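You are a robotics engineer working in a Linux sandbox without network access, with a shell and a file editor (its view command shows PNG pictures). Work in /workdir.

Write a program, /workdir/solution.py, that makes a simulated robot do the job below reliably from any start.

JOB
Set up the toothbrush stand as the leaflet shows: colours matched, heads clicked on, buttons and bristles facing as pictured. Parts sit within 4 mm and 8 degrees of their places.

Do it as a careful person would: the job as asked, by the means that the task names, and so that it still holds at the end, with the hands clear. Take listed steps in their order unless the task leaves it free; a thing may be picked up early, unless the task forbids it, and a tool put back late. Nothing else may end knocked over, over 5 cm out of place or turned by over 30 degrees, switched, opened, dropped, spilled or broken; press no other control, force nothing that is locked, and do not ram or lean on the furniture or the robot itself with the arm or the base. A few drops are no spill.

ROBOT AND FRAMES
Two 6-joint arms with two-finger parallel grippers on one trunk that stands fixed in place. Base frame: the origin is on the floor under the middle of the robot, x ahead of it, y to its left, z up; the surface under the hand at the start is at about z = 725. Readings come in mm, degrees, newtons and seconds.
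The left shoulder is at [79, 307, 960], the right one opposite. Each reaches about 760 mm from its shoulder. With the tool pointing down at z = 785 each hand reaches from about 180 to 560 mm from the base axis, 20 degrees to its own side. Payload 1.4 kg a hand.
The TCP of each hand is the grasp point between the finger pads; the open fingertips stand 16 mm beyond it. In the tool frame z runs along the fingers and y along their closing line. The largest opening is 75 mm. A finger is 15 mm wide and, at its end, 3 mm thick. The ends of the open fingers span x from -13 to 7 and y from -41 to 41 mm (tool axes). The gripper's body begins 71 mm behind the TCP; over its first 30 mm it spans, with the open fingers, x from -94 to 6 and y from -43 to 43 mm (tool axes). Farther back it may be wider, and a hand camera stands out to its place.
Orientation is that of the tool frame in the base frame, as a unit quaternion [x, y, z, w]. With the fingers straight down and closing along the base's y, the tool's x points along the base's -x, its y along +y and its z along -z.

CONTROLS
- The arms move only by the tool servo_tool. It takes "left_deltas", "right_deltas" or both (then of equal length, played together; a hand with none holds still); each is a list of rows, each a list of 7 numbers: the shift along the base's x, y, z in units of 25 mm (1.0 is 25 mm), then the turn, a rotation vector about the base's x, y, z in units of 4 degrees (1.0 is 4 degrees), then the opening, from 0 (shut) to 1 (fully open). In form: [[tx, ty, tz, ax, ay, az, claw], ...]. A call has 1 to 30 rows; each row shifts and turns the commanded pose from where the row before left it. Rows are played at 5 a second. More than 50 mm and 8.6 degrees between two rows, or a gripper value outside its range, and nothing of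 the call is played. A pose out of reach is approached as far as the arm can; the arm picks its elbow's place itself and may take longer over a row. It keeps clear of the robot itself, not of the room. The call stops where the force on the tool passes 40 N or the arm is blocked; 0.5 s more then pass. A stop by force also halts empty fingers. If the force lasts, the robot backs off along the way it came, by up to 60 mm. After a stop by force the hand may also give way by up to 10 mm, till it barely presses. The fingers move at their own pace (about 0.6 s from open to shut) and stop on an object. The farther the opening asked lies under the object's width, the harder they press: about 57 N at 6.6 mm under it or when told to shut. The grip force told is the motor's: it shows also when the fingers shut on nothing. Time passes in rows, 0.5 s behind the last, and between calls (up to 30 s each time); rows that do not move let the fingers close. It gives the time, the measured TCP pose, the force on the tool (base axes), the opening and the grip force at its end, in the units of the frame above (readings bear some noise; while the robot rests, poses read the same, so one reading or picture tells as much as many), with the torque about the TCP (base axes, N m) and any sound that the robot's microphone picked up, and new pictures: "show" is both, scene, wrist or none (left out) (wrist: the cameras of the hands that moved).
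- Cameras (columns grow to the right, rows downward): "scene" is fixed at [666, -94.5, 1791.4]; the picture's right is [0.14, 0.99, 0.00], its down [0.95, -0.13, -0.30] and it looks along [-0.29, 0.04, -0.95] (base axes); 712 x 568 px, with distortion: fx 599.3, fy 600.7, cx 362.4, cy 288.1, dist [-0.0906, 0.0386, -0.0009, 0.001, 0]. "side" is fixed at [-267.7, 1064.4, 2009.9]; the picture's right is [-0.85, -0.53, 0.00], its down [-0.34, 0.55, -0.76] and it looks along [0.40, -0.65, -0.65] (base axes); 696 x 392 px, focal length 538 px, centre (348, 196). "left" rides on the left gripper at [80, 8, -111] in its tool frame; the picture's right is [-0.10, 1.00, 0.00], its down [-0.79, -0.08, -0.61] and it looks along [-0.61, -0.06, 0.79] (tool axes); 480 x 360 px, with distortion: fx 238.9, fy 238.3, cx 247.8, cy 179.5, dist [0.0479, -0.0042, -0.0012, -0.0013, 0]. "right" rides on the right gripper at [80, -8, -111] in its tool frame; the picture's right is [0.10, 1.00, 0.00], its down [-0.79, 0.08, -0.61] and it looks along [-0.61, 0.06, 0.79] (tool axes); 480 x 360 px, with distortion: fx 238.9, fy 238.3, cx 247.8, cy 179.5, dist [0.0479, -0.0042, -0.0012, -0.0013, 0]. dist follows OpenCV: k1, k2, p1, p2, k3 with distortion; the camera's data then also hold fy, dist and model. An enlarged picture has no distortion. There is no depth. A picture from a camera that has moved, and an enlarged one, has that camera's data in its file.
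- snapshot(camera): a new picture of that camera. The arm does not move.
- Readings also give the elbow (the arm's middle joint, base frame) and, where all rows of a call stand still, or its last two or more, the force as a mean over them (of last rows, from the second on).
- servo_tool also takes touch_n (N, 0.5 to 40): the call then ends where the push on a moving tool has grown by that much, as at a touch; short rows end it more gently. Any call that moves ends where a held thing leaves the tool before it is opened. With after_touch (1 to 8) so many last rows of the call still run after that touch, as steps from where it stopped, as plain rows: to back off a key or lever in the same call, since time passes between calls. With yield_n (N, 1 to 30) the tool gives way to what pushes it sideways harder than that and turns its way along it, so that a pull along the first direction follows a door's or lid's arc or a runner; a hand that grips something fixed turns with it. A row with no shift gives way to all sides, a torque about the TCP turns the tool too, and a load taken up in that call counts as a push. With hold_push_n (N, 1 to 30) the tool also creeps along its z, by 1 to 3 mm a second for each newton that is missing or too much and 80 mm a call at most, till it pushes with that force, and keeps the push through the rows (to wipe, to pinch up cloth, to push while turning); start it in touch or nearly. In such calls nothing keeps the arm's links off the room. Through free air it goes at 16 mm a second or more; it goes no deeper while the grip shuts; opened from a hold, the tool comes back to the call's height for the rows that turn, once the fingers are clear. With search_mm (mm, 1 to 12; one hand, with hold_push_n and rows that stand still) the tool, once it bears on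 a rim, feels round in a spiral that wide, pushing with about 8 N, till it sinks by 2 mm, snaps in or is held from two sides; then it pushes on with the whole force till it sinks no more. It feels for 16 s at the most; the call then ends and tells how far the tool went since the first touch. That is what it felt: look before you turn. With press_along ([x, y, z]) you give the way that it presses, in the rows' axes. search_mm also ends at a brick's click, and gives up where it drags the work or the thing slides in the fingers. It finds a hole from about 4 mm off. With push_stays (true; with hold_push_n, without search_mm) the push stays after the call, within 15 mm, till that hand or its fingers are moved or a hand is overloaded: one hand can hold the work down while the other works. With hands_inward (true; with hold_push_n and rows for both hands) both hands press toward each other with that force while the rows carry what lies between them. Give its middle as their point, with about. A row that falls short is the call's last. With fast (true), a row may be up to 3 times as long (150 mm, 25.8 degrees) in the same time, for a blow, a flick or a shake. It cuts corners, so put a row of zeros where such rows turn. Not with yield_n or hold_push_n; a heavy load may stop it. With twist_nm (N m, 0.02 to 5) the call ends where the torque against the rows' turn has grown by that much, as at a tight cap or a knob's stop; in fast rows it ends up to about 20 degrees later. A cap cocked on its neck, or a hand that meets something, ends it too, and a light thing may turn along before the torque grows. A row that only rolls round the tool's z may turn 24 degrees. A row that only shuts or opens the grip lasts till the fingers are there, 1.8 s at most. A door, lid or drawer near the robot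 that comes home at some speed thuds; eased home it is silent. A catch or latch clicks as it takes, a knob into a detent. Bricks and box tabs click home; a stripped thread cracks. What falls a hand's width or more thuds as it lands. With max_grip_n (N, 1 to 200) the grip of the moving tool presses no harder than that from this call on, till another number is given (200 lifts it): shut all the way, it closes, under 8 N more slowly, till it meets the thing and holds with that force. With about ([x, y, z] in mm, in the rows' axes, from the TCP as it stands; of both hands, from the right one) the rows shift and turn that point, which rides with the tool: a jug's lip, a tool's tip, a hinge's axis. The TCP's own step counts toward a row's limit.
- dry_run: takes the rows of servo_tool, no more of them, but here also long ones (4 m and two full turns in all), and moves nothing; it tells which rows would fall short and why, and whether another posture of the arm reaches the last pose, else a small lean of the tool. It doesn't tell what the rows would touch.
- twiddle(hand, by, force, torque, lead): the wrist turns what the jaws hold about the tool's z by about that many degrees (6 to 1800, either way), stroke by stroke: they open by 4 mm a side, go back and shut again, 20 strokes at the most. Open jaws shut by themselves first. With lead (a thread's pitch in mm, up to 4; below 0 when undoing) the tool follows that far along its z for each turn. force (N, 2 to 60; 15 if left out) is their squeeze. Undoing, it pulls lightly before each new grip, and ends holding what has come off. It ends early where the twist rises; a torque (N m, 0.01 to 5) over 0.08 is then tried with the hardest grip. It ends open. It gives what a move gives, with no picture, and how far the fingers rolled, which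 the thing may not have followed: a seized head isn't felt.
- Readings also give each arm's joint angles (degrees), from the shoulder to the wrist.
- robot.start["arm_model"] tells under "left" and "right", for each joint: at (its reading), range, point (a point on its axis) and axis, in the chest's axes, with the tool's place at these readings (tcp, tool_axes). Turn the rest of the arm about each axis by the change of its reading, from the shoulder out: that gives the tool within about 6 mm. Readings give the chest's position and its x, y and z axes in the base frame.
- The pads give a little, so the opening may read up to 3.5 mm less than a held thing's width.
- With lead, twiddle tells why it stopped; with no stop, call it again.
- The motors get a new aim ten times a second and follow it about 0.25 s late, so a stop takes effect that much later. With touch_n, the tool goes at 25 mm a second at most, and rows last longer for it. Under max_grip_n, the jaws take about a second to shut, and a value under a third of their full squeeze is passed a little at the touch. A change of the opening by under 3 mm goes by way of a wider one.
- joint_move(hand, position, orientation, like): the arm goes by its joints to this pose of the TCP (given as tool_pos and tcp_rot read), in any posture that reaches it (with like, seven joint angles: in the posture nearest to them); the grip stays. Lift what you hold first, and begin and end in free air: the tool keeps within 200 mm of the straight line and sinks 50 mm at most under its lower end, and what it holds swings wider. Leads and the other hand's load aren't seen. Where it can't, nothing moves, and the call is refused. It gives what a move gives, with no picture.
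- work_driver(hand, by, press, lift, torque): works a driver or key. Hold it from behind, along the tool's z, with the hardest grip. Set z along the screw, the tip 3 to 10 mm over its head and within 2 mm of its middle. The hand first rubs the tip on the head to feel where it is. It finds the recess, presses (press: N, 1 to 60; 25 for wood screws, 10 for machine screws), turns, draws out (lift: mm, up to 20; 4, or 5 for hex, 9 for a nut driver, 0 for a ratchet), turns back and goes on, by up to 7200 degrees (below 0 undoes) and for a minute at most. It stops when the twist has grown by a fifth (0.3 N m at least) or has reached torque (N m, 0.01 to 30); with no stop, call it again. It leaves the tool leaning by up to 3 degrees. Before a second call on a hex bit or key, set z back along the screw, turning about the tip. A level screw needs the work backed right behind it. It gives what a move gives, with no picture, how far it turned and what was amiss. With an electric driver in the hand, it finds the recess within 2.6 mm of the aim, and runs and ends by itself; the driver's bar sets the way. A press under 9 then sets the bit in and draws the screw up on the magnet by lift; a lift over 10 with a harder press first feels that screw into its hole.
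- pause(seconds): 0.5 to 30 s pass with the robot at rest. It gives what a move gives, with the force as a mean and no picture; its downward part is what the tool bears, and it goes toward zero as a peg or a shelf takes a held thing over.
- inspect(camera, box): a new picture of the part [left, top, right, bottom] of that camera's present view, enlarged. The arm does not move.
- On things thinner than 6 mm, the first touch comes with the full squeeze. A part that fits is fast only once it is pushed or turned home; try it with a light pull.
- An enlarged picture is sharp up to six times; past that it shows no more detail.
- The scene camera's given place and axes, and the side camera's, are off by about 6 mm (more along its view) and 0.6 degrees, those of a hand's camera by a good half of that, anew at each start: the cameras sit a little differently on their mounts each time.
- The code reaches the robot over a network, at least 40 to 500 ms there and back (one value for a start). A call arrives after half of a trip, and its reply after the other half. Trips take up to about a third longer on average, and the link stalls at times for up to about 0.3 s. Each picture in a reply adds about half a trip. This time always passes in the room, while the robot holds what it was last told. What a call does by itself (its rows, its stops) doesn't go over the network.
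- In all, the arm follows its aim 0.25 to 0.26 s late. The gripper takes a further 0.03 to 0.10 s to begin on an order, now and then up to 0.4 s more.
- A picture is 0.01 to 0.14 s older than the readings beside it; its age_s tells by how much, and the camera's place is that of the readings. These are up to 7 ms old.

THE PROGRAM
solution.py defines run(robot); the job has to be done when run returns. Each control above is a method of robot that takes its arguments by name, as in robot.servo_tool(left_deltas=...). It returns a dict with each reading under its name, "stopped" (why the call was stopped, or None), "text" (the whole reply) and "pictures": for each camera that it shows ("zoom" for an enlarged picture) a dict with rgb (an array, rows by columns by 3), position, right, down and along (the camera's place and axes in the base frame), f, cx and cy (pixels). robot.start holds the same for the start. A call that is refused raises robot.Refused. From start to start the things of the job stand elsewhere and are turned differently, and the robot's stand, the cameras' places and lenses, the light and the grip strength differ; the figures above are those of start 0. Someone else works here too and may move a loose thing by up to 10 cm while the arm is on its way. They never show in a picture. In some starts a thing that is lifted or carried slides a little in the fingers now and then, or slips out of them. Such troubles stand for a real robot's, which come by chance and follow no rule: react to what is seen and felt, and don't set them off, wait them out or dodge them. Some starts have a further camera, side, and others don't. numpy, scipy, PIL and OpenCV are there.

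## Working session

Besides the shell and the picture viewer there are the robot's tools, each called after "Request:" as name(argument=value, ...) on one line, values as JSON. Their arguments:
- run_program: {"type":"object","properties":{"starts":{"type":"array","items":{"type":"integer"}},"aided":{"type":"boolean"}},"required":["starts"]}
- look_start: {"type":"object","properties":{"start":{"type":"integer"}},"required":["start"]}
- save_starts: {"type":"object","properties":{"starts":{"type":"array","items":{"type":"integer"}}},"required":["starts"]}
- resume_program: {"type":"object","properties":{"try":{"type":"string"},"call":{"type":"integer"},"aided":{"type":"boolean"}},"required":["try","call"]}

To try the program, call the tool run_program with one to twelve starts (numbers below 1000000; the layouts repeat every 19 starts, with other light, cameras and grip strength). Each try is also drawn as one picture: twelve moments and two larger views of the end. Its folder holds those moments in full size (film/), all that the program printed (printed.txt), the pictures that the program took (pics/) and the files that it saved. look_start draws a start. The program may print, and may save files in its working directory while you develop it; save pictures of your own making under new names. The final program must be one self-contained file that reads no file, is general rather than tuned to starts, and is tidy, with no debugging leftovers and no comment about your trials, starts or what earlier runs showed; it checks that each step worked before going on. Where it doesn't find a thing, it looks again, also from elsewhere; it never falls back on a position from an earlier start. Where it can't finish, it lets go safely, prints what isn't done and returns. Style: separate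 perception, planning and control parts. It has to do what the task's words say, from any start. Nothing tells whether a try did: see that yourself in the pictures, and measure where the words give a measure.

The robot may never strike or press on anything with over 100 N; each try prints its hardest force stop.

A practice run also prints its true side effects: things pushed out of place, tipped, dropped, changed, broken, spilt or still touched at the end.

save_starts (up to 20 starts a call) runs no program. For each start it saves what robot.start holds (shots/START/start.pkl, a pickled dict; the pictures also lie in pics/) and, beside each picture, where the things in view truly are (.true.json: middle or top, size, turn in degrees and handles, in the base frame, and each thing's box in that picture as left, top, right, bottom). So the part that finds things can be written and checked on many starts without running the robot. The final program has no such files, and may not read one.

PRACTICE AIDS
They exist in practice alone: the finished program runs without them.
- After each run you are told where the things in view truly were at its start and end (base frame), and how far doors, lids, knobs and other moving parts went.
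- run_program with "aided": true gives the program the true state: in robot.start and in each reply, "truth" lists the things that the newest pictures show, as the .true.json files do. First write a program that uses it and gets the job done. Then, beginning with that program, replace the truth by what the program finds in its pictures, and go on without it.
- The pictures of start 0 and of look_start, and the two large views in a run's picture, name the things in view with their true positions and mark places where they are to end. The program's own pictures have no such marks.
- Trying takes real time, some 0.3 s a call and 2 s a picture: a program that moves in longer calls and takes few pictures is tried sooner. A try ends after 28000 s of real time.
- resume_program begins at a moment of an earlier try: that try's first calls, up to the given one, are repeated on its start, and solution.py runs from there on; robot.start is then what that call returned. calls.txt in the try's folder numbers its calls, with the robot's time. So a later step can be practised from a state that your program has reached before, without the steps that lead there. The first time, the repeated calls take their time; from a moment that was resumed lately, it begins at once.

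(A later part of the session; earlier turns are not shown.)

```bash
cd /workdir; cat src/60_reach.py src/62_transfer.py
```

```text
# =====================================================================
# Planning, part 1: clearances, grasps and ways through the air.
# =====================================================================

FAR = 25.0                                  # clearances are not told apart beyond this
ROOM = 18.0                                 # with less clearance the hand only moves straight and slowly
GRACE = 2.2                                 # mm and degrees by which margins may shrink once a part is in the hand
STRAIGHT_ELBOW = np.arctan2(FOREARM[1], FOREARM[0]) / DEG - 90
HEADINGS, TILTS = np.arange(0, 360, 10), np.arange(-90, 91, 10)
BACK_OFF = 45.0
LEVERS = np.array([9, 8, 6, 4, 3, 2])        # about how many mm the hand moves for a degree of each joint
OPEN, SHUT = 75.0, 0.0
# For each kind: width, opening for the approach, place of the axis along the pads, heights of the fingertips.
GRIPS = {'handle': (27, 41, 0, (54, 72, 92)), 'dispenser': (28, 42, 0, (44, 62, 82)),
         'beaker': (50, 66, 0, (32, 46, 58)), 'head': (13.6, 28, 11, (7.5,)), 'ring': (18, 32, 15, (1.8,)),
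         'stand': (37.4, 52, 10, (STAND_FLOOR + 5, STAND_FLOOR + 11))}


def distances(points, solid, poses):
    """For each pose of a solid, its distance from the nearest of the points."""
    result, reach = np.full(len(poses), FAR), solid.radius + FAR
    if len(poses):
        centres = apply(poses, solid.centre[None])[:, 0]
        points = points[((points > centres.min(0) - reach) & (points < centres.max(0) + reach)).all(1)]
        for first in range(0, len(poses), 400):
            rows, columns = np.nonzero(cdist(centres[first:first + 400], points) < reach)
            rows += first
            local = np.einsum('ni,nij->nj', points[columns] - poses[rows, :3, 3], poses[rows, :3, :3])
            np.minimum.at(result, rows, (local @ solid.bounds[:, :3].T + solid.bounds[:, 3]).max(1))
    return result


def cloud_of(placed):
    return np.vstack([np.zeros((0, 3))] + [apply(pose, solid.cloud) for solid, pose in placed])


def clearance(points, placed, floor=TABLE_Z):
    """How far solids at stacks of poses stay from the points and the floor. Fingertips may come 3 mm closer."""
    return np.min([np.minimum(distances(points, solid, poses), apply(poses, solid.points)[..., 2].min(1) - floor)
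                   + 3 * (solid.colour == 'dark' and solid.traced) for solid, poses in placed], axis=0)


def strain(joints, grace=0.0):
    """Cost of a posture: it grows toward the joints' ends and the straight elbow, and is inf too near them."""
    low = np.maximum(JOINT_LOW, np.where(np.arange(6) == 2, STRAIGHT_ELBOW + 8, -180))
    room = np.minimum(joints - low, JOINT_HIGH - joints).min(-1) + grace
    cost = np.square(np.maximum(1 - room / 20, 0)) + np.square(joints[..., 4:] / (90, 150)).sum(-1)
    return np.where(room > 3, cost, np.inf)


def crowding(gaps):
    return np.where(gaps > 4, 2 * np.square(np.maximum(1 - gaps / 16, 0)), np.inf)


def all_round(tools):
    """Tool poses in a thing's frame, turned about its axis through the headings."""
    return turn('z', HEADINGS)[:, None, None] @ tools


def tilted_grasps(kind, tilts):
    """Tool poses in a thing's frame, by tilt and height, with the thing's axis between the pads."""
    _, _, along, heights = GRIPS[kind]
    across = (1 + 3.6 * np.clip(tilts / 25, -1, 1)) * along / 15
    poses = turn('y', 180 - tilts) @ shift(-across, 0, -along)
    lowest = apply(poses, FINGERTIP)[..., 2].min(1)
    return shift(z=np.array(heights) - lowest[:, None]) @ poses[:, None]


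@functools.cache
def grasps(kind):
    return all_round(tilted_grasps(kind, TILTS))


def lying_grasps(thing):
    """Tool poses in a fallen part's frame that come from above and keep the fingertips off what it lies on."""
    tilts, rolls = np.reshape(np.meshgrid(np.r_[-150:-20:10, 30:160:10], (-20, -10, 0, 10, 20)), (2, -1))
    pose, (_, opening, along, _) = thing.pose, GRIPS[thing.kind]
    headings = turn('z', np.arctan2(-pose[2, 1], -pose[2, 0]) / DEG + rolls + np.where(tilts < 0, 180, 0))
    tools = headings[:, None] @ tilted_grasps(thing.kind, tilts)
    inward = (headings[:, :3, 0] * np.sign(tilts)[:, None])[:, None]
    tips = apply(tools, np.vstack([(FINGERTIP + (0, opening / 2, 0)) * (1, side, 1) for side in (-1, 1)]))
    floor = max(TABLE_Z, apply(pose, thing.solids[0].points)[:, 2].min())
    back = ((floor + 2 - pose[2, 3] - tips @ pose[2, :3]).max(-1) / -(inward @ pose[2, :3])).clip(-along / 3, None)
    past_axis = (tips * inward[:, :, None]).sum(-1).max(-1) - back
    return (frame(position=-back[..., None] * inward) @ tools)[past_axis > 3.5][None]


def retreats(tools, rise=None):
    """The poses along which the open hand comes and goes; with rise, also those of the lift."""
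    poses = [tools @ shift(z=-back) for back in (0, BACK_OFF / 2, BACK_OFF)]
    return poses + ([] if rise is None else [shift(z=rise) @ tools])


def hand_gaps(points, tools, opening):
    """How far the open hand stays from the points while it comes and goes."""
    return np.min([clearance(points, [(solid, poses) for solid in hand_solids('left')[:3]]
                             + placed_fingers(poses, opening), -np.inf) for poses in retreats(tools)], axis=0)


def own_costs(kind, faced, tools):
    """Cost of grasps all round a thing: the hand must clear it, and the fingers its button or bristles."""
    width, opening, *_ = GRIPS[kind]
    solids = Thing(kind, COLOURS[0] if kind in ('handle', 'ring') else None).solids
    body = cloud_of([(solid, np.eye(4)) for solid in (solids[:-1] if kind in FRONTS else solids)])
    gaps = hand_gaps(body, tools[0].reshape(-1, 4, 4), opening + 2).reshape(tools.shape[1:3])
    costs = np.where(gaps > 3, 0, np.inf) + np.zeros(tools.shape[:3])
    if kind in FRONTS:
        least = {'handle': 0.5, 'head': -2.6}[kind]
        gaps = np.min([distances(solids[-1].cloud, *item) for item in
                       placed_fingers(tools.reshape(-1, 4, 4), width - 2)], axis=0).reshape(costs.shape)
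        gaps = gaps if faced else gaps.min(0)
        costs += np.where(gaps > least, 0.3 * np.maximum(1 - (gaps - least) / 3, 0), np.inf)
    tilts = np.arctan2(-tools[..., 2, 0], -tools[..., 2, 2]) / DEG
    return costs + (1.0 if kind in ('head', 'ring') else 0.5) * np.minimum(np.square((tilts - 18) / 28), 4)


@functools.cache
def grasp_costs(kind, faced):
    return own_costs(kind, faced, grasps(kind))


def reach_costs(hand, tools, rise):
    """What it takes to reach grasps at these tool poses, to come and go and to lift, if nothing is in the way."""
    return np.maximum(*(strain(hand.joints_for(poses)) for poses in (tools, shift(z=rise) @ tools)))


class Space:
    """The room in which one arm moves: the things and the other arm, but for the given ones."""

    def __init__(self, scene, name, *but):
        self.hand = scene.hands[name]
        self.grace = GRACE if self.hand.held else 0.0
        self.points = cloud_of([item for node in (*scene.known(), scene.hands[OTHER[name]])
                                if not any(node.rides_on(left_out) for left_out in (self.hand, *but))
                                for item in node.placed()] + [(SHELF, np.eye(4))])
        self.body = np.vstack([ARM_FOOT.cloud * (part, part, 1) + ARM_BASE[name] for part in (0.25, 0.6, 1)]
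                              + [SHELF.cloud + SHELF_MARGIN])

    def gaps(self, joints, opening, load=None):
        placed = self.hand.placed(joints, opening)
        tools = placed[len(ARM_SOLIDS)][1]
        carried = [(solid, tools @ load.local) for solid in load.solids] if load else []
        camera = distances(self.body, self.hand.solids[-1], arm_frames(self.hand.name, joints)[-1])
        return np.minimum(clearance(self.points, placed + carried), camera)

    def costs(self, tools, opening, rise, costs):
        """Adds to the costs of grasps at these tool poses what it takes to reach them, come, go and lift."""
        costs, shape = np.array(costs, float).ravel(), np.shape(costs)
        joints = [self.hand.joints_for(poses) for poses in retreats(tools.reshape(-1, 4, 4), rise)]
        costs += np.max([strain(each, self.grace) for each in joints], axis=0)
        for mishap in self.hand.mishaps:
            unlike = np.square((tools - mishap) / (1, 1, 1, 60)).sum((-1, -2)).ravel()
            costs += 1.5 * np.maximum(1 - unlike, 0)
        gaps = np.full(len(costs), FAR)
        for each in joints:
            alive = np.isfinite(costs) & (gaps > 4)
            if alive.any():
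                gaps[alive] = np.minimum(gaps[alive], self.gaps(each[alive], opening) + self.grace)
        return (costs + crowding(gaps)).reshape(shape)

    def _steps(self, corners):
        """Joint angles along straight lines between corners, close enough together to be checked."""
        pieces = [corners[:1]]
        for a, b in zip(corners, corners[1:]):
            count = int(np.abs(b - a) @ LEVERS / 14) + 1
            pieces.append(np.linspace(a, b, count + 1)[1:])
        return np.vstack(pieces)

    def _routes(self, ends):
        """Routes between two postures by corners above and behind them, the shortest first."""
        random, rises, corners = np.random.default_rng(0), np.array([25, 50, 80, 120, 170, 230]), []
        for joints, tool in zip(ends, self.hand.frames_at(ends)[-1]):
            inward = unit((ARM_BASE[self.hand.name] - tool[:3, 3]) * (1, 1, 0))
            poses = np.vstack([frame(position=rises[:, None] * (UP + pull * inward)) @ tool for pull in (0, 0.7)]
                              + [tool @ shift(z=-rises[:4])])
            every = np.vstack([self.hand.joints_for(poses), joints + rises[1:, None] * (0, -0.12, 0, 0.04, 0, 0)])
            corners.append(np.vstack([joints, every[np.isfinite(strain(every))]]))
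        routes = [np.array([ends[0], a, b, ends[1]]) for a in corners[0] for b in corners[1]]
        for _ in range(300):
            a, b = (each[random.integers(len(each))] for each in corners)
            middle = (a + b) / 2 + random.normal((0, -12, 0, 0, 0, 0), (12, 15, 15, 20, 15, 15))
            if np.isfinite(strain(middle)):
                routes.append(np.array([ends[0], a, middle, b, ends[1]]))
        return sorted(routes, key=lambda route: norm(np.diff(route, axis=0) * LEVERS).sum() + 60 * len(route))

    def _lead(self, joints, opening):
        """Short steps from a posture straight out to where there is room, coming no nearer to anything."""
        tool, leads = self.hand.frames_at(joints)[-1], []
        for direction in (-tool[:3, 2], unit(UP - tool[:3, 2]), UP):
            steps = self.hand.joints_for(moved(tool, np.arange(8, 121, 8)[:, None] * direction))
            steps = np.vstack([joints, steps[np.minimum.accumulate(np.isfinite(strain(steps)))]])
            gaps = self.gaps(steps, opening, self.hand.held)
            clear = (np.minimum.accumulate(gaps) > gaps[0] - 1.5) & (gaps > ROOM)
            leads += [steps[:clear.argmax() + 1]] if clear.any() else []
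        return min(leads, key=len, default=joints[None])

    def _crossing(self, ends, opening):
        """Steps between two postures that keep a margin, except where these do not; longer ones where there is room."""
        places, least = self.hand.frames_at(ends)[-1][:, :3, 3], self.gaps(ends, opening, self.hand.held)
        routes = self._routes(ends)
        for margin, slope, tries in ((FAR - 1, 0.25, 120), (12, 0.15, len(routes))):
            for route in routes[:tries]:
                steps = self._steps(route)
                apart = cdist(self.hand.frames_at(steps)[-1][:, :3, 3], places)
                need = np.minimum(margin, (least - np.clip(least / 5, 1, 3) + slope * apart).min(1))
                if len(steps) > 8 and (self.gaps(steps[2::6], opening, self.hand.held) < need[2::6]).any():
                    continue
                gaps = self.gaps(steps, opening, self.hand.held)
                if (gaps >= need).all():
                    roomy = (ndimage.minimum_filter1d(gaps, 7) > FAR - 1) & (apart[:, 1] > 0)
                    return steps[~roomy | (np.arange(len(steps)) % 3 == 0)]
        return None

    def way(self, goal, opening):
        """Joint angles, a row apart, along a short and clear way to the goal."""
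        start = self.hand.joints
        direct = np.linspace(start, goal, int(np.abs(goal - start) @ LEVERS / 10) + 2)
        if len(direct) < 10 and (gaps := self.gaps(direct, opening, self.hand.held)).min() > gaps[[0, -1]].min() - 0.5:
            return direct
        out, back = self._lead(start, opening), self._lead(goal, opening)[::-1]
        crossing = self._crossing(np.array([out[-1], back[0]]), opening)
        return None if crossing is None else np.vstack([out[1:], crossing, back[1:]])


def viewpoint(scene, name, points, shown, ranges, wish):
    """Cost and joint angles for a hand's camera to see points on the shown things, from a distance within the ranges.
    wish gives the cost of each direction from the points to the camera."""
    hand, mount, random = scene.hands[name], scene.cameras[name].local, np.random.default_rng(scene.count)
    azimuth, slope, distance = random.uniform((-180, 12, ranges[0]), (180, 90, ranges[1]), (6000, 3)).T
    sight = tool_pose((0, 0, 0), azimuth, 90 - slope)[:, :3, 2]
    tools = tool_pose((0, 0, 0), azimuth + random.normal(0, 18, 6000), 90 - slope - 38 + random.normal(0, 14, 6000))
    tools[:, :3, 3] = points.mean(0) - distance[:, None] * sight - tools[:, :3, :3] @ mount[:3, 3]
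    joints = hand.joints_for(tools)
    costs = strain(joints) + wish(-sight) + distance / 300 + np.nan_to_num(norm((joints - hand.joints) * LEVERS)) / 1500
    order, best = np.argsort(costs)[:min(500, np.isfinite(costs).sum())], (np.inf, None)
    if not len(order):
        return best
    placed = scene.solids(hand, *shown)
    for index in order[Space(scene, name).gaps(joints[order], OPEN) > FAR - 1][:60]:
        if costs[index] < best[0]:
            share = scene.clear_share(name, tools[index] @ mount, points, placed + hand.placed(joints[index], OPEN)[2:])
            if share > 0.25:
                best = min(best, (costs[index] + 4 * (1 - share), joints[index]), key=lambda option: option[0])
    return best


# =====================================================================
# Planning, part 2: which hand takes a part how, and where it sets it down.
# =====================================================================

RELAY = 3.0                                 # the cost of setting a part down on the way and taking it anew
TWIST = 2.0                                 # the cost of gripping it anew in its seat to turn it
LIFT = 26.0                                 # frees a part from its cup or peg
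AS_IT_IS = np.where(HEADINGS == 0, 0, np.inf)[:, None, None]       # the costs of a grasp that can't be turned
PULL = 70.0                                 # how far a ring beyond the hands' grasp is drawn in


class Place:
    """Where a thing is set down: a pose in a base's frame (None: the room), entered from depth above it."""

    def __init__(self, base, local, depth=0.0):
        self.base, self.local, self.depth = base, local, depth

    @property
    def pose(self):
        """On a handle, the front is the handle's, but for a little toward the stand's."""
        if self.base is None:
            return self.local
        off = yaw_of(self.base.local) if self.base.kind == 'handle' and self.base.parent else 0
        return self.base.pose @ turn('z', -np.clip(off / 2, -2, 2)) @ self.local

    def turned(self, yaw):
        return Place(self.base, self.local @ turn('z', yaw), self.depth)


def leaflet_steps(things):
    """The leaflet's steps in their order, each as the seats of its parts."""
    def socket(colour):
        return Place(things['stand'], shift(SOCKET_X[colour], 0, STAND_FLOOR), SOCKET_TOP - STAND_FLOOR)

    def neck(colour, z):
        return Place(things[f'{colour} handle'], shift(z=z), HANDLE_TOP - z)

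    heads = [thing for thing in things.values() if thing.kind == 'head']
    return [{things[f'{colour} handle']: socket(colour) for colour in COLOURS},
            {things[f'{colour} ring']: neck(colour, SHOULDER_Z) for colour in COLOURS},
            {head: neck(colour, NECK_Z) for head, colour in zip(heads, COLOURS)},
            {things['dispenser']: socket('white')},
            {things['beaker']: Place(things['stand'], shift(PEG_X, 0, STAND_FLOOR), PEG_TOP - STAND_FLOOR)}]


def turned_costs(costs):
    """From the costs of grasps on a thing, those on the same thing turned by each of the headings."""
    return np.stack([np.roll(costs, -step, 0) for step in range(len(HEADINGS))])


def cheapest(options):
    return min(options, key=lambda option: option[0])


class Transfer:
    """The ways to bring a part to its seat: at once, or by a free spot on the table. With no seat the part is
    only put aside, away from the points that are to be kept clear."""

    def __init__(self, scene, thing, seat, keep_clear=np.zeros((0, 3))):
        self.scene, self.thing, self.seat, self.keep_clear = scene, thing, seat, keep_clear
        self.spaces = {name: Space(scene, name, thing, scene.hands[OTHER[name]]) for name in HANDS}
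        self.grasps, self.own = grasps(thing.kind), grasp_costs(thing.kind, thing.faced)
        riders = [(solid, inverse(thing.pose) @ pose) for rider in scene.known()
                  if rider.parent is thing for solid, pose in rider.placed()]
        if riders:
            gaps = hand_gaps(cloud_of(riders), self.grasps.reshape(-1, 4, 4), GRIPS[thing.kind][1])
            self.own = self.own + crowding(gaps).reshape(self.own.shape)

    def _costs(self, name, place, tools, own=0.0, checked=True):
        """Costs of tool poses in the part's frame while it is at a place."""
        space, tools, rise = self.spaces[name], place.pose @ tools, max(place.depth + 8, LIFT)
        if not checked:
            return own + reach_costs(space.hand, tools, rise)
        return space.costs(tools, GRIPS[self.thing.kind][1], rise, own + np.zeros(tools.shape[:-2]))

    def _seat_costs(self):
        if self.seat is None:
            return dict.fromkeys(HANDS, self.own)
        costs = {name: self._costs(name, self.seat, self.grasps, self.own) for name in HANDS}
        return {name: each.min(0) + np.zeros(each.shape) if self.thing.round else each for name, each in costs.items()}

    def _onward(self, spot, checked):
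        """By the yaw at which the part stands on a spot: the cost of bringing it to its seat from there."""
        usable = np.where(np.isfinite(self.own).any(0), 0, np.inf)
        there = {name: self._costs(name, spot, self.grasps, usable, checked) for name in HANDS}
        direct = np.min([(turned_costs(there[name]) + self._seat_costs[name]).min((1, 2, 3)) for name in HANDS], 0)
        again = np.min([(turned_costs(there[name]) + self.own).min((1, 2, 3)) for name in HANDS], 0)
        return np.minimum(direct, again + 2 * RELAY + min(costs.min() for costs in self._seat_costs.values()))

    def _spots(self, radius):
        """Points on the table with room around them, each with the cost of its narrowness and distance."""
        points = np.array([(x, y, TABLE_Z) for x in range(240, 640, 45) for y in range(-450, 451, 45)])
        taken = np.vstack([self.spaces['left'].points, self.keep_clear])
        room = np.minimum(KDTree(taken[:, :2]).query(points[:, :2])[0], self.scene.inland(points))
        costs = np.square(np.maximum(1 - (room - radius) / 90, 0)) + norm(points - self.thing.pose[:3, 3]) / 1000
        return [(point, cost) for point, gap, cost in zip(points, room - radius, costs) if gap > 30]

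    def _best(self, tools, sources):
        """Cost, hand, grasp and place, from the costs of taking the part by tool poses turned through the headings."""
        def choice(place, onward, extra, checked=True):
            options = []
            for name, source in sources.items():
                usable = np.where(np.isfinite(source).any(0), 0, np.inf)
                total = turned_costs(self._costs(name, place, tools, usable, checked)) + source
                total += onward[:, None, None, None] + extra
                step, *index = np.unravel_index(total.argmin(), total.shape)
                options.append((total.min(), name, tools[tuple(index)], place.turned(HEADINGS[step])))
            return cheapest(options)

        best = (np.inf, None, None, None)
        if self.seat is not None:
            right = (HEADINGS == 0) | self.thing.round | (not self.thing.faced)
            best = choice(self.seat, np.where(right, 0, TWIST + np.abs(wrap(HEADINGS)) / 90), 0)
        relay = RELAY * (1 if self.thing.round or self.seat is None else 2)
        if best[0] > relay + min(source.min() for source in sources.values()) + 0.6:
            spots = [(Place(None, shift(*point)), relay + narrow) for point, narrow in self._spots(self.thing.radius)]
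            spots = [(choice(spot, self._onward(spot, False), extra, False)[0], spot, extra) for spot, extra in spots]
            for hope, spot, extra in sorted(spots, key=lambda item: item[0])[:12]:
                if hope < best[0] - 0.3:
                    best = cheapest([best, choice(spot, self._onward(spot, True), extra)])
        return best

    def sources(self):
        here = Place(None, self.thing.pose)
        return {name: self._costs(name, here, self.grasps, self.own) for name in HANDS}

    def taking(self):
        """For a part at rest: cost, hand, and the tool's pose in the part's frame."""
        if not self.thing.lying:
            return self._best(self.grasps, self.sources())[:3]
        tools = lying_grasps(self.thing)
        own = own_costs(self.thing.kind, self.thing.faced, all_round(tools))[0]
        own += 3 * np.abs((self.thing.pose @ tools)[..., 2, 1])
        sources = {name: self._costs(name, Place(None, self.thing.pose), tools, own)[0] for name in HANDS}
        options = [(costs.min() + 6 * RELAY, name, tools[0, costs.argmin()]) for name, costs in sources.items()]
        raising = np.isfinite(np.minimum(*sources.values())) & (tools[0, :, 2, 2] < -0.1)
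        if raising.any():
            sources = {name: AS_IT_IS + costs[raising] for name, costs in sources.items()}
            options.append(self._best(all_round(tools[:, raising]), sources)[:3])
        return cheapest(options)

    def setting(self):
        """For a part in the hand: cost and place."""
        cost, _, _, place = self._best(all_round(inverse(self.thing.local)), {self.thing.parent.name: AS_IT_IS})
        return cost, place

    def laying(self):
        """For a fallen part in the hand: cost and place to lay it with its top toward a hand, for a better grasp."""
        thing, space = self.thing, self.spaces[self.thing.parent.name]
        lying = turn('z', -np.arctan2(thing.pose[1, 2], thing.pose[0, 2]) / DEG) @ laid_flat(thing.pose, LYING[thing.kind])
        options = [(np.inf, None)]
        for point, narrow in self._spots(thing.radius):
            poses = shift(*point + thing.radius * UP) @ turn('z', HEADINGS) @ lying @ shift(*-thing.middle)
            room = np.min([distances(space.points, solid, poses) for solid in thing.solids]
                          + [self.scene.inland(apply(poses, thing.box)).min(1) - 10], axis=0)
            outward = poses[:, :3, 2] @ np.transpose([unit((point - base) * (1, 1, 0)) for base in ARM_BASE.values()])
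            wish = (3 * outward + [abs(norm((point - base)[:2]) - 420) / 60 for base in ARM_BASE.values()]).min(1)
            costs = space.costs(poses @ inverse(thing.local), GRIPS[thing.kind][1], LIFT, wish + narrow + crowding(room - 10))
            options.append((costs.min(), Place(None, poses[costs.argmin()])))
        return cheapest(options)

    def neighbour(self):
        """The nearest loose part that may be in the hands' way, if any."""
        loose = {other: norm(other.pose[:2, 3] - self.thing.pose[:2, 3]) for other in self.scene.known(*LYING)
                 if other is not self.thing and other.parent is None and other.kind != 'ring'}
        return min((other for other in loose if loose[other] < 130), key=loose.get, default=None)

    def twisting(self):
        """For a part in its seat: cost, hand and grasp to turn it toward its front, and how far that goes."""
        wanted, options = yaw_of(inverse(self.thing.pose) @ self.seat.pose), []
        usable = np.where(np.isfinite(self.own).any(0), 0, np.inf)
        for name in HANDS:
            worst = there = self._costs(name, Place(None, self.thing.pose), self.grasps, usable)
            for step in range(1, int(abs(wanted) / 10) + 2):
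                worst = np.maximum(worst, np.roll(there, -step if wanted > 0 else step, 0))
                angle = np.clip(wanted, -10 * step, 10 * step)
                total = worst + self.own + (TWIST + abs(wanted - angle) / 30 if angle != wanted else 0)
                options.append((total.min(), name, self.grasps.reshape(-1, 4, 4)[total.argmin()], angle))
        return cheapest(options)

    def drawing(self):
        """For a ring too far away to be gripped: cost, hand, the pose in which the shut fingertips rest in its
        hole, and the way to draw it."""
        options, top = [], self.thing.pose[:3, 3] + 7 * UP
        for name, space in self.spaces.items():
            inward = unit((ARM_BASE[name] - top) * (1, 1, 0))
            heading, tilt, roll = np.reshape(np.meshgrid((-15, 0, 15), range(20, 70, 4), (-90, 0, 90)), (3, -1))
            tools = tool_pose(top, heading + np.arctan2(-inward[1], -inward[0]) / DEG, tilt) @ turn('z', roll)
            tools = tools @ shift(-1, 0, -14)
            costs = np.max([space.costs(moved(tools, part * PULL * inward), SHUT, LIFT, tilt / 30) for part in (0, 0.5, 1)], 0)
            options.append((costs.min(), name, tools[costs.argmin()], PULL * inward))
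        return cheapest(options)
```

```bash
cd /workdir; cat src/40_vision.py; cat dev/use.sh dev/brief.sh dev/show.sh
```

```text
# =====================================================================
# Perception, part 2: colours in a picture, and outlines matched to it.
# =====================================================================

# Colours as (log red/green, log blue/green, log brightness) against the table's wood: mean, deviation.
PALETTE = {
    'wood': ((0.005, -0.005, -0.06), (0.03, 0.04, 0.2)),
    'green': ((-0.52, -0.08, -0.6), (0.12, 0.08, 0.33)),
    'orange': ((0.34, -0.31, -0.55), (0.08, 0.11, 0.33)),
    'purple': ((0.09, 0.63, -0.6), (0.06, 0.11, 0.33)),
    'yellow': ((0.0, -0.41, -0.2), (0.04, 0.08, 0.28)),
    'teal': ((-0.59, 0.35, -0.26), (0.1, 0.045, 0.22)),
    'blue': ((-0.5, 0.55, -0.8), (0.13, 0.08, 0.42)),
    'white': ((-0.12, 0.19, 0.05), (0.035, 0.045, 0.27)),
    'sky': ((-0.275, 0.3, 0.02), (0.03, 0.03, 0.17)),
    'slate': ((-0.16, 0.26, -0.62), (0.028, 0.04, 0.22)),
    'black': ((-0.1, 0.18, -1.25), (0.04, 0.06, 0.33)),
}
# Mixtures of those, and which one stands for a solid's colour when it may lie in the shade.
MIXTURES = {'dark': ('slate', 'black'), 'grey': ('white', 'slate', 'black'), 'bristle': ('blue', 'white'),
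            'tufts': ('blue', 'white', 'slate', 'black'), 'tube': ('teal', 'white', 'slate')}
SHADED = {'slate': 'dark', 'white': 'grey', 'bristle': 'tufts'}


def colour_features(rgb):
    logs = np.log(np.asarray(rgb, np.float32) + 6)
    red, green, blue = logs[..., 0], logs[..., 1], logs[..., 2]
    return np.stack([red - green, blue - green, (red + green + blue) / 3], -1)


def wood_colour(pictures):
    """The commonest warm colour in the pictures: the table, which serves as the white balance."""
    features = np.vstack([colour_features(picture['rgb'][::4, ::4]).reshape(-1, 3) for picture in pictures])
    warm = features[(features[:, 0] - features[:, 1] > 0.24) & (features[:, 2] > 4.0)]
    if not len(warm):
        return None
    colour = np.median(warm, 0)
    for _ in range(5):
        colour = np.median(warm[np.argsort(norm((warm - colour) * (1, 1, 0.1)))[:len(warm) // 2 + 1]], 0)
    return colour


def picture_pose(picture):
    axes = np.column_stack([picture['right'], picture['down'], picture['along']])
    return frame(Rotation.from_matrix(axes).as_matrix(), picture['position'])


def sample(image, pixels):
    """Bilinear samples of an image at an array (..., 2) of pixels."""
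    flat = pixels.reshape(-1, 2).astype(np.float32)
    rows = np.resize(flat, (len(flat) // 1024 + 1, 1024, 2))
    values = cv2.remap(image, rows, None, cv2.INTER_LINEAR, borderMode=cv2.BORDER_REPLICATE)
    return values.reshape(-1, *image.shape[2:])[:len(flat)].reshape(pixels.shape[:-1] + image.shape[2:])


class View:
    """A picture without distortion, with each pixel's share in each colour."""

    def __init__(self, picture, camera, wood):
        self.camera, self.focal = camera, float(picture['f'])
        self.centre = np.array([picture['cx'], picture['cy']]) - 0.5
        self.rgb = picture['rgb'].astype(np.float32)
        self.size = np.array(self.rgb.shape[1::-1])
        valid = np.ones(self.rgb.shape[:2], np.float32)
        if picture.get('dist') is not None:
            lens, ideal = (np.array([[self.focal, 0, self.centre[0]], [0, fy, self.centre[1]], [0, 0, 1]])
                           for fy in (picture['fy'], self.focal))
            maps = cv2.initUndistortRectifyMap(lens, np.array(picture['dist'], float), None, ideal,
                                               tuple(map(int, self.size)), cv2.CV_32FC1)
            self.rgb = cv2.remap(self.rgb, *maps, cv2.INTER_CUBIC, borderMode=cv2.BORDER_REPLICATE).clip(0, 255)
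            valid = cv2.remap(valid, *maps, cv2.INTER_NEAREST)
        self.inland = cv2.erode(valid, np.ones((9, 9), np.uint8), borderValue=0)
        self.features = colour_features(cv2.GaussianBlur(self.rgb, (0, 0), 0.7)) - wood.astype(np.float32)
        likelihood = {name: (1 + np.square((self.features - np.float32(mean)) / np.float32(deviation)).sum(-1) / 8)
                      ** -5.5 / np.float32(np.prod(deviation)) for name, (mean, deviation) in PALETTE.items()}
        total = sum(likelihood.values()) + 0.5
        self.share = {name: value / total for name, value in likelihood.items()}
        self.share.update({name: sum(self.share[part] for part in parts) for name, parts in MIXTURES.items()})

    def project(self, points):
        return self.centre + self.focal * points[..., :2] / np.maximum(points[..., 2:], 1)

    def rays(self, pixels):
        flat = (pixels - self.centre) / self.focal
        return unit(np.concatenate([flat, np.ones(flat.shape[:-1] + (1,))], -1))

    def contains(self, pixels):
        return sample(self.inland, pixels.clip(-1, 2000)) > 0.5

    def silhouette(self, solid, pose):
        """The outline of a solid as a convex polygon; None if it reaches behind the camera."""
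        seen = apply(pose, solid.points)
        return cv2.convexHull(self.project(seen).astype(np.float32)) if seen[:, 2].min() > 10 else None

    def mask(self, placed):
        """The pixels that these solids cover."""
        image = np.zeros(self.rgb.shape[:2], np.uint8)
        for solid, pose in placed:
            if (polygon := self.silhouette(solid, pose)) is not None:
                cv2.fillConvexPoly(image, polygon.round().astype(np.int32), 1)
        return image

    def blobs(self, colour, hidden):
        """The largest patches of one colour, as convex polygons."""
        image = ((self.share[colour] > 0.5) & (hidden == 0) & (self.inland > 0)).astype(np.uint8)
        contours = cv2.findContours(image, cv2.RETR_LIST, cv2.CHAIN_APPROX_SIMPLE)[0]
        hulls = [cv2.convexHull(contour).astype(np.float32) for contour in contours
                 if cv2.contourArea(contour, oriented=True) < -8]
        return sorted(hulls, key=cv2.contourArea)[::-1][:30]

    def overlaps(self, solid, poses, blob):
        """How well the solid, at each of the poses, covers a blob: their shared area over their joint one."""
        area, fits = cv2.contourArea(blob), np.zeros(len(poses))
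        for index, pose in enumerate(poses):
            polygon = self.silhouette(solid, pose)
            if polygon is None or (index == 0 and not 0.15 < area / cv2.contourArea(polygon) < 3):
                break
            shared = cv2.intersectConvexConvex(polygon, blob)[0]
            fits[index] = shared / (cv2.contourArea(polygon) + area - shared)
        return fits

    def stems(self, poses):
        """For heads at these poses: how much paler it is along their stems than beside them."""
        stems = apply(poses, np.outer(np.arange(4, 56, 4), UP))
        aside = 11 * unit(np.cross(stems, poses[:, None, :3, 2]))
        inside, left, right = (sample(self.share['grey'], self.project(stems + side * aside)) for side in (0, -1, 1))
        return (inside - (left + right) / 2).mean(1)

    def motion(self, pose, points):
        """How the pixels of a thing's points move with its twist: (n, 2, 6)."""
        seen = apply(pose, points)
        lens = np.zeros((len(points), 2, 3))
        lens[:, 0, 0] = lens[:, 1, 1] = 1
        lens[:, :, 2] = -seen[:, :2] / seen[:, 2:]
        linear = lens * (self.focal / seen[:, 2])[:, None, None] @ pose[:3, :3]
        return np.concatenate([linear, np.cross(points[:, None], linear)], -1)


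def first_hits(rays, placed):
    """For rays from the camera: depth and index of the nearest of (solid, pose in the camera's frame)."""
    depth, index = np.full(len(rays), np.inf), np.full(len(rays), -1)
    for number, (solid, pose) in enumerate(placed):
        entry = solid.entry(-pose[:3, 3] @ pose[:3, :3], rays @ pose[:3, :3])
        nearer = entry < depth
        depth[nearer], index[nearer] = entry[nearer], number
    return depth, index


class Outline:
    """Points on the visible outline of a thing, with outward normals and the colour inside."""

    def __init__(self, view, solids, pose, others):
        placed = [(solid, pose) for solid in solids] + others
        pieces = [piece for number, solid in enumerate(solids)
                  if solid.traced and (piece := self._trace(view, solid, pose, number)) is not None]
        if not pieces:
            self.points = np.zeros((0, 3))
            return
        points, normals, owner, inset, pitch = (np.concatenate(column) for column in zip(*pieces))
        seen = apply(pose, points)
        pixels, step = view.project(seen), normals * inset[:, None]
        depth, hit = first_hits(view.rays(np.vstack([pixels - step, pixels + step])), placed)
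        inner, outer = np.split(hit, 2)
        colours = np.array([solid.colour for solid, _ in placed] + ['nothing'])
        covered = (outer >= len(solids)) & (depth[len(points):] < norm(seen) - 4)
        inside, outside = colours[owner], colours[outer]
        keep = (inner == owner) & (outside != inside) & ~covered
        keep &= ~(np.isin(inside, list(SHADED)) & np.isin(outside, ('dark', 'bristle')))
        keep &= ~((inside == 'bristle') & np.isin(outside, list(SHADED)))
        self.points, self.normals, self.inset, self.pitch = points[keep], normals[keep], inset[keep], pitch[keep]
        self.owner, self.rough = owner[keep], np.where(inside[keep] == 'bristle', 0.35, 0.08)
        self.colours = np.array([own if beside in SHADED else SHADED.get(own, own)
                                 for own, beside in zip(inside[keep], outside[keep])])

    @staticmethod
    def _trace(view, solid, pose, number):
        seen = apply(pose, solid.points)
        if seen[:, 2].min() < 10:
            return None
        pixels = view.project(seen)
        order = cv2.convexHull(pixels.astype(np.float32), returnPoints=False).ravel()
        corners, ends = pixels[order], np.roll(order, -1)
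        sides = pixels[ends] - corners
        lengths = norm(sides)
        thickness = 2 * cv2.contourArea(corners.astype(np.float32)) / lengths.sum()
        spacing = np.clip(min(lengths.sum(), 1500) / 120, 2, None)
        along = np.arange(spacing / 2, lengths.sum(), spacing)
        side = np.searchsorted(np.cumsum(lengths), along)
        part = (along - (np.cumsum(lengths) - lengths)[side]) / lengths[side]
        first, last = order[side], ends[side]
        part = part * seen[first, 2] / (part * seen[first, 2] + (1 - part) * seen[last, 2])
        points = solid.points[first] + part[:, None] * (solid.points[last] - solid.points[first])
        normals = unit(sides[side]) @ [[0, -1], [1, 0]]
        seen = apply(pose, points)
        keep = view.contains(view.project(seen))
        if thickness < 1.2 or not keep.any():
            return None
        count = keep.sum()
        return (points[keep], normals[keep], np.full(count, number),
                np.full(count, np.clip(0.5 * thickness, 1.3, 3.0)), spacing * seen[keep, 2] / view.focal)

    def __len__(self):
        return len(self.points)

    def shares(self, view, pixels):
        """Each point's own colour's share at pixels (n, ..., 2)."""
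        values = np.zeros(pixels.shape[:-1], np.float32)
        for colour in set(self.colours):
            chosen = self.colours == colour
            values[chosen] = sample(view.share[colour], pixels[chosen])
        return values

    def sides(self, view, pixels, least=0.0):
        """The share of its own colour just inside and just outside each point, at pixels (n, k, 2)."""
        step = (self.normals * np.maximum(self.inset, least)[:, None])[:, None]
        return self.shares(view, pixels - step), self.shares(view, pixels + step)

    def edges(self, view, pixels, reach):
        """The best edge near each pixel along its normal: offset and quality from 0 to 1."""
        offsets = np.arange(-2 * reach - 3, 2 * reach + 3.1, 0.5)
        line = pixels[:, None] + offsets[:, None] * self.normals[:, None]
        across = (self.normals @ [[0, 1], [-1, 0]])[:, None]
        profile = sum(sample(view.rgb, line + side * across) for side in (-0.8, 0, 0.8)) / 3
        slope = 2 * ndimage.gaussian_filter1d(profile, 1.5, axis=1, order=1)
        strength = np.sqrt(np.square(slope).sum(-1) - 0.6 * np.square(slope.sum(-1)) / 3)
        before, middle, after = strength[:, :-2], strength[:, 1:-1], strength[:, 2:]
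        inside, outside = self.sides(view, line[:, 1:-1])
        quality = ((middle > before) & (middle >= after)) * middle ** 2 / (middle ** 2 + 6) \
            * np.sqrt((inside * (1 - 0.95 * outside)).clip(0, 1))
        best = (quality * np.sqrt(middle) * np.exp(-0.5 * (offsets[1:-1] / reach) ** 2)).argmax(1)
        at = np.arange(len(best)), best
        fine = 0.25 * (before[at] - after[at]) / np.minimum(before[at] - 2 * middle[at] + after[at], -1e-6)
        return offsets[1:-1][best] + fine.clip(-0.25, 0.25), quality[at]


class Match:
    """A thing's outline fitted to a view, starting from its expected pose in the camera's frame.

    twist is the correction to that pose, information what the view tells of it, support the share of the
    visible outline that was found, length how many more mm of it were found than missed, and filled the
    share that has the thing's colour inside."""

    def __init__(self, view, solids, pose, doubt, others):
        self.twist, self.information, self.support, self.count = np.zeros(6), np.zeros((6, 6)), 0.0, 0
        self.pull, self.surprise, self.filled, self.length, self.found = np.zeros(6), 0.0, 0.0, 0.0, np.zeros(0, bool)
        outline = Outline(view, solids, pose, others)
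        if len(outline) < 8:
            return
        prior = np.linalg.inv(doubt + np.diag(spread(0.02, 0.02, 0.01, 0.01) ** 2))
        slide, blur = self._slide(view, outline, pose, doubt)
        for round_, reach in enumerate((np.clip(blur, 2.5, 12), np.clip(blur / 2, 2, 6), 2.0, 1.5)):
            now = pose @ from_twist(self.twist)
            if round_ in (1, 3):
                outline = Outline(view, solids, now, others)
                if len(outline) < 8:
                    self.count = 0
                    return
            self._fit(view, outline, now, prior, slide if round_ == 0 else np.zeros(2), reach)
        self.outline, self.surprise = outline, self.twist @ prior @ self.twist
        self.certain = self.count >= 60 or (blur < 2 and norm(slide) < 4)

    def blurred(self, deviation):
        """Information and pull with the model's own error taken into account."""
        share = np.linalg.inv(np.eye(6) + self.information * deviation ** 2)
        return share @ self.information, share @ self.pull

    @staticmethod
    def _slide(view, outline, pose, doubt):
        """The shift of the whole outline that fits best, and how much it may still be out of shape."""
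        motion = view.motion(pose, outline.points)
        common = motion.mean(0)
        scatter = common @ doubt @ common.T + np.eye(2)
        rest = np.einsum('ni,nij->nj', outline.normals, motion - common)
        blur = 1.5 * np.sqrt(np.percentile(np.einsum('ni,ij,nj->n', rest, doubt, rest), 80))
        pixels = view.project(apply(pose, outline.points))
        slide, span = np.zeros(2), np.minimum(3.5 * np.sqrt(np.diag(scatter)), 150)
        while True:
            step = max(1.0, span.max() / 16)
            slides = slide + np.stack(np.meshgrid(*[np.arange(-(s // step), s // step + 1) * step for s in span]),
                                      -1).reshape(-1, 2)
            inside, outside = outline.sides(view, pixels[:, None] + slides, 0.7 * max(step, blur))
            score = (inside - outside).mean(0)
            score -= 0.008 * np.einsum('ni,ij,nj->n', slides, np.linalg.inv(scatter), slides)
            slide = slides[score.argmax()]
            if step <= 1.5:
                return slide, blur
            span = np.full(2, 1.5 * step)

    def _fit(self, view, outline, now, prior, slide, reach):
        seen = apply(now, outline.points)
        offsets, quality = outline.edges(view, view.project(seen) + slide, reach)
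        rows = np.einsum('ni,nij->nj', outline.normals, view.motion(now, outline.points))
        wanted = offsets + outline.normals @ slide + rows @ self.twist
        rows = np.c_[rows, np.ones(len(rows))]                  # the last unknown: how far all edges swell
        noise = np.hypot(0.3, outline.rough * view.focal / seen[:, 2])
        weight = quality * np.minimum(outline.pitch / 8, 1) / noise ** 2
        prior = np.pad(prior, (0, 1))
        prior[6, 6] = 1 / (0.3 ** 2 + (0.12 * view.focal / seen[:, 2].mean()) ** 2)
        miss = offsets
        for scale in np.geomspace(2 * reach, max(reach / 2, 0.7), 6):
            trust = weight / (1 + (miss / np.maximum(scale, 1.5 * noise)) ** 2) ** 2
            normal, pull = rows.T * trust @ rows, rows.T * trust @ wanted
            solution = np.linalg.solve(normal + prior, pull)
            miss = wanted - rows @ solution
        swell = normal[:6, 6] / (normal[6, 6] + prior[6, 6])
        self.twist = solution[:6]
        self.information, self.pull = normal[:6, :6] - np.outer(swell, normal[6, :6]), pull[:6] - swell * pull[6]
        self.found = (quality > 0.25) & (np.abs(miss) < np.maximum(1.2, 3 * noise))
        inside, outside = outline.sides(view, view.project(seen)[:, None])
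        expected = self.found | (np.minimum(inside, outside)[:, 0] < 0.5)
        self.count, self.filled = expected.sum(), inside.mean()
        self.support, self.length = self.found.sum() / max(self.count, 1), outline.pitch @ (2 * self.found - expected)


class Tufts:
    """Tells which way a head faces, by matching drawings of its blue tufts with a view."""

    CELL, SIZE, MARGIN = 0.25, 128, 16          # mm for each cell of a drawing, its cells, and those it may shift
    SOLIDS = tuft_solids() + head_solids()[1:3]
    YAWS = np.r_[-180:-24:12, -24:24:3, 24:180:12]

    def __init__(self, view, pose):
        """pose is where the head is expected, in the camera's frame."""
        disc = apply(pose, DISC_Z * UP[None])[0]
        self.view, self.scale = view, view.focal / disc[2]
        self.step = self.CELL * self.scale
        self.origin = view.project(disc) - self.step * self.SIZE / 2
        drawings = [self._draw(pose @ turn('z', yaw)) for yaw in self.YAWS]
        cells = np.arange(-self.MARGIN, self.SIZE + self.MARGIN)
        features = sample(view.features, self.origin + self.step * np.stack(np.meshgrid(cells, cells), -1))
        blue = cv2.GaussianBlur((2 * (features[..., 1] - features[..., 0]) - 0.9).clip(0, 1), (0, 0), 1)
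        blue *= ndimage.maximum_filter(np.pad(np.max(drawings, 0) > 0.2, self.MARGIN), self.MARGIN)
        likeness = np.array([cv2.matchTemplate(blue, drawing, cv2.TM_CCORR_NORMED) for drawing in drawings])
        slides = np.square(self.CELL * np.arange(-self.MARGIN, self.MARGIN + 1) / 1.5) / 2
        scores = (200 * likeness - slides - slides[:, None]).max((1, 2))
        best, widths = scores.argmax(), np.gradient(self.YAWS)
        weights = np.exp(scores - scores[best]) * widths
        self.likeness = likeness[best].max()
        self.yaw = self.YAWS[best] + np.average(wrap(self.YAWS - self.YAWS[best]), weights=weights)
        eye = unit(inverse(pose @ turn('z', self.yaw))[:3, 3] - DISC_Z * UP)
        aslant = 10 * (eye[0] ** 2 + max(eye[1], 0))
        self.deviation = norm([np.sqrt(np.average(wrap(self.YAWS - self.yaw) ** 2, weights=weights)), widths[best] / 4, aslant])

    def _draw(self, pose):
        image = np.zeros((2 * self.SIZE, 2 * self.SIZE), np.float32)
        eye = inverse(pose)[:3, 3]
        tufts = sorted(self.SOLIDS[:-2], key=lambda solid: -norm(solid.centre - eye))
        for solid in tufts + self.SOLIDS[-2:] * int(eye[1] > -4.2):
            corners = 16 * (2 * (self.view.silhouette(solid, pose) - self.origin) / self.step + 0.5)
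            cv2.fillConvexPoly(image, corners.round().astype(np.int32), float(solid.colour == 'blue'), shift=4)
        image = cv2.resize(image, (self.SIZE, self.SIZE), interpolation=cv2.INTER_AREA)
        return cv2.GaussianBlur(image, (0, 0), np.hypot(1, 1 / self.step))


#!/bin/bash
# use.sh dev|final
if [ "$1" = final ]; then cat /workdir/src/*.py > /workdir/solution.py; else printf "import sys; sys.path.insert(0,'/workdir/dev')\nfrom ${2:-tracer} import run\n" > /workdir/solution.py; fi
#!/bin/bash
/workdir/dev/show.sh $1 ${2:-0} ${3:-9999} | grep -E "TROUBLE|DROP|FOUND|OVER|LOOK AT|PLAN|  set |LAY|TWIST|SLID|slid|PUT|!!|END|INSP|Trace|RESULT|DRAW|drawn" | grep -v "'heard: snap'" | cut -c1-${4:-210}
#!/bin/bash
# show.sh run from to : compact log between call numbers
awk -v a=$2 -v b=$3 '{n=substr($1,2)+0} n>=a && n<=b' /workdir/runs/$1/log.txt | grep -v "stops so far" | sed -e "s/{'centre': /{/; s/'foot_top_z': //; s/'yaw': /y/; s/'tilt': /t/; s/  */ /g; s/np.float64//g"
```

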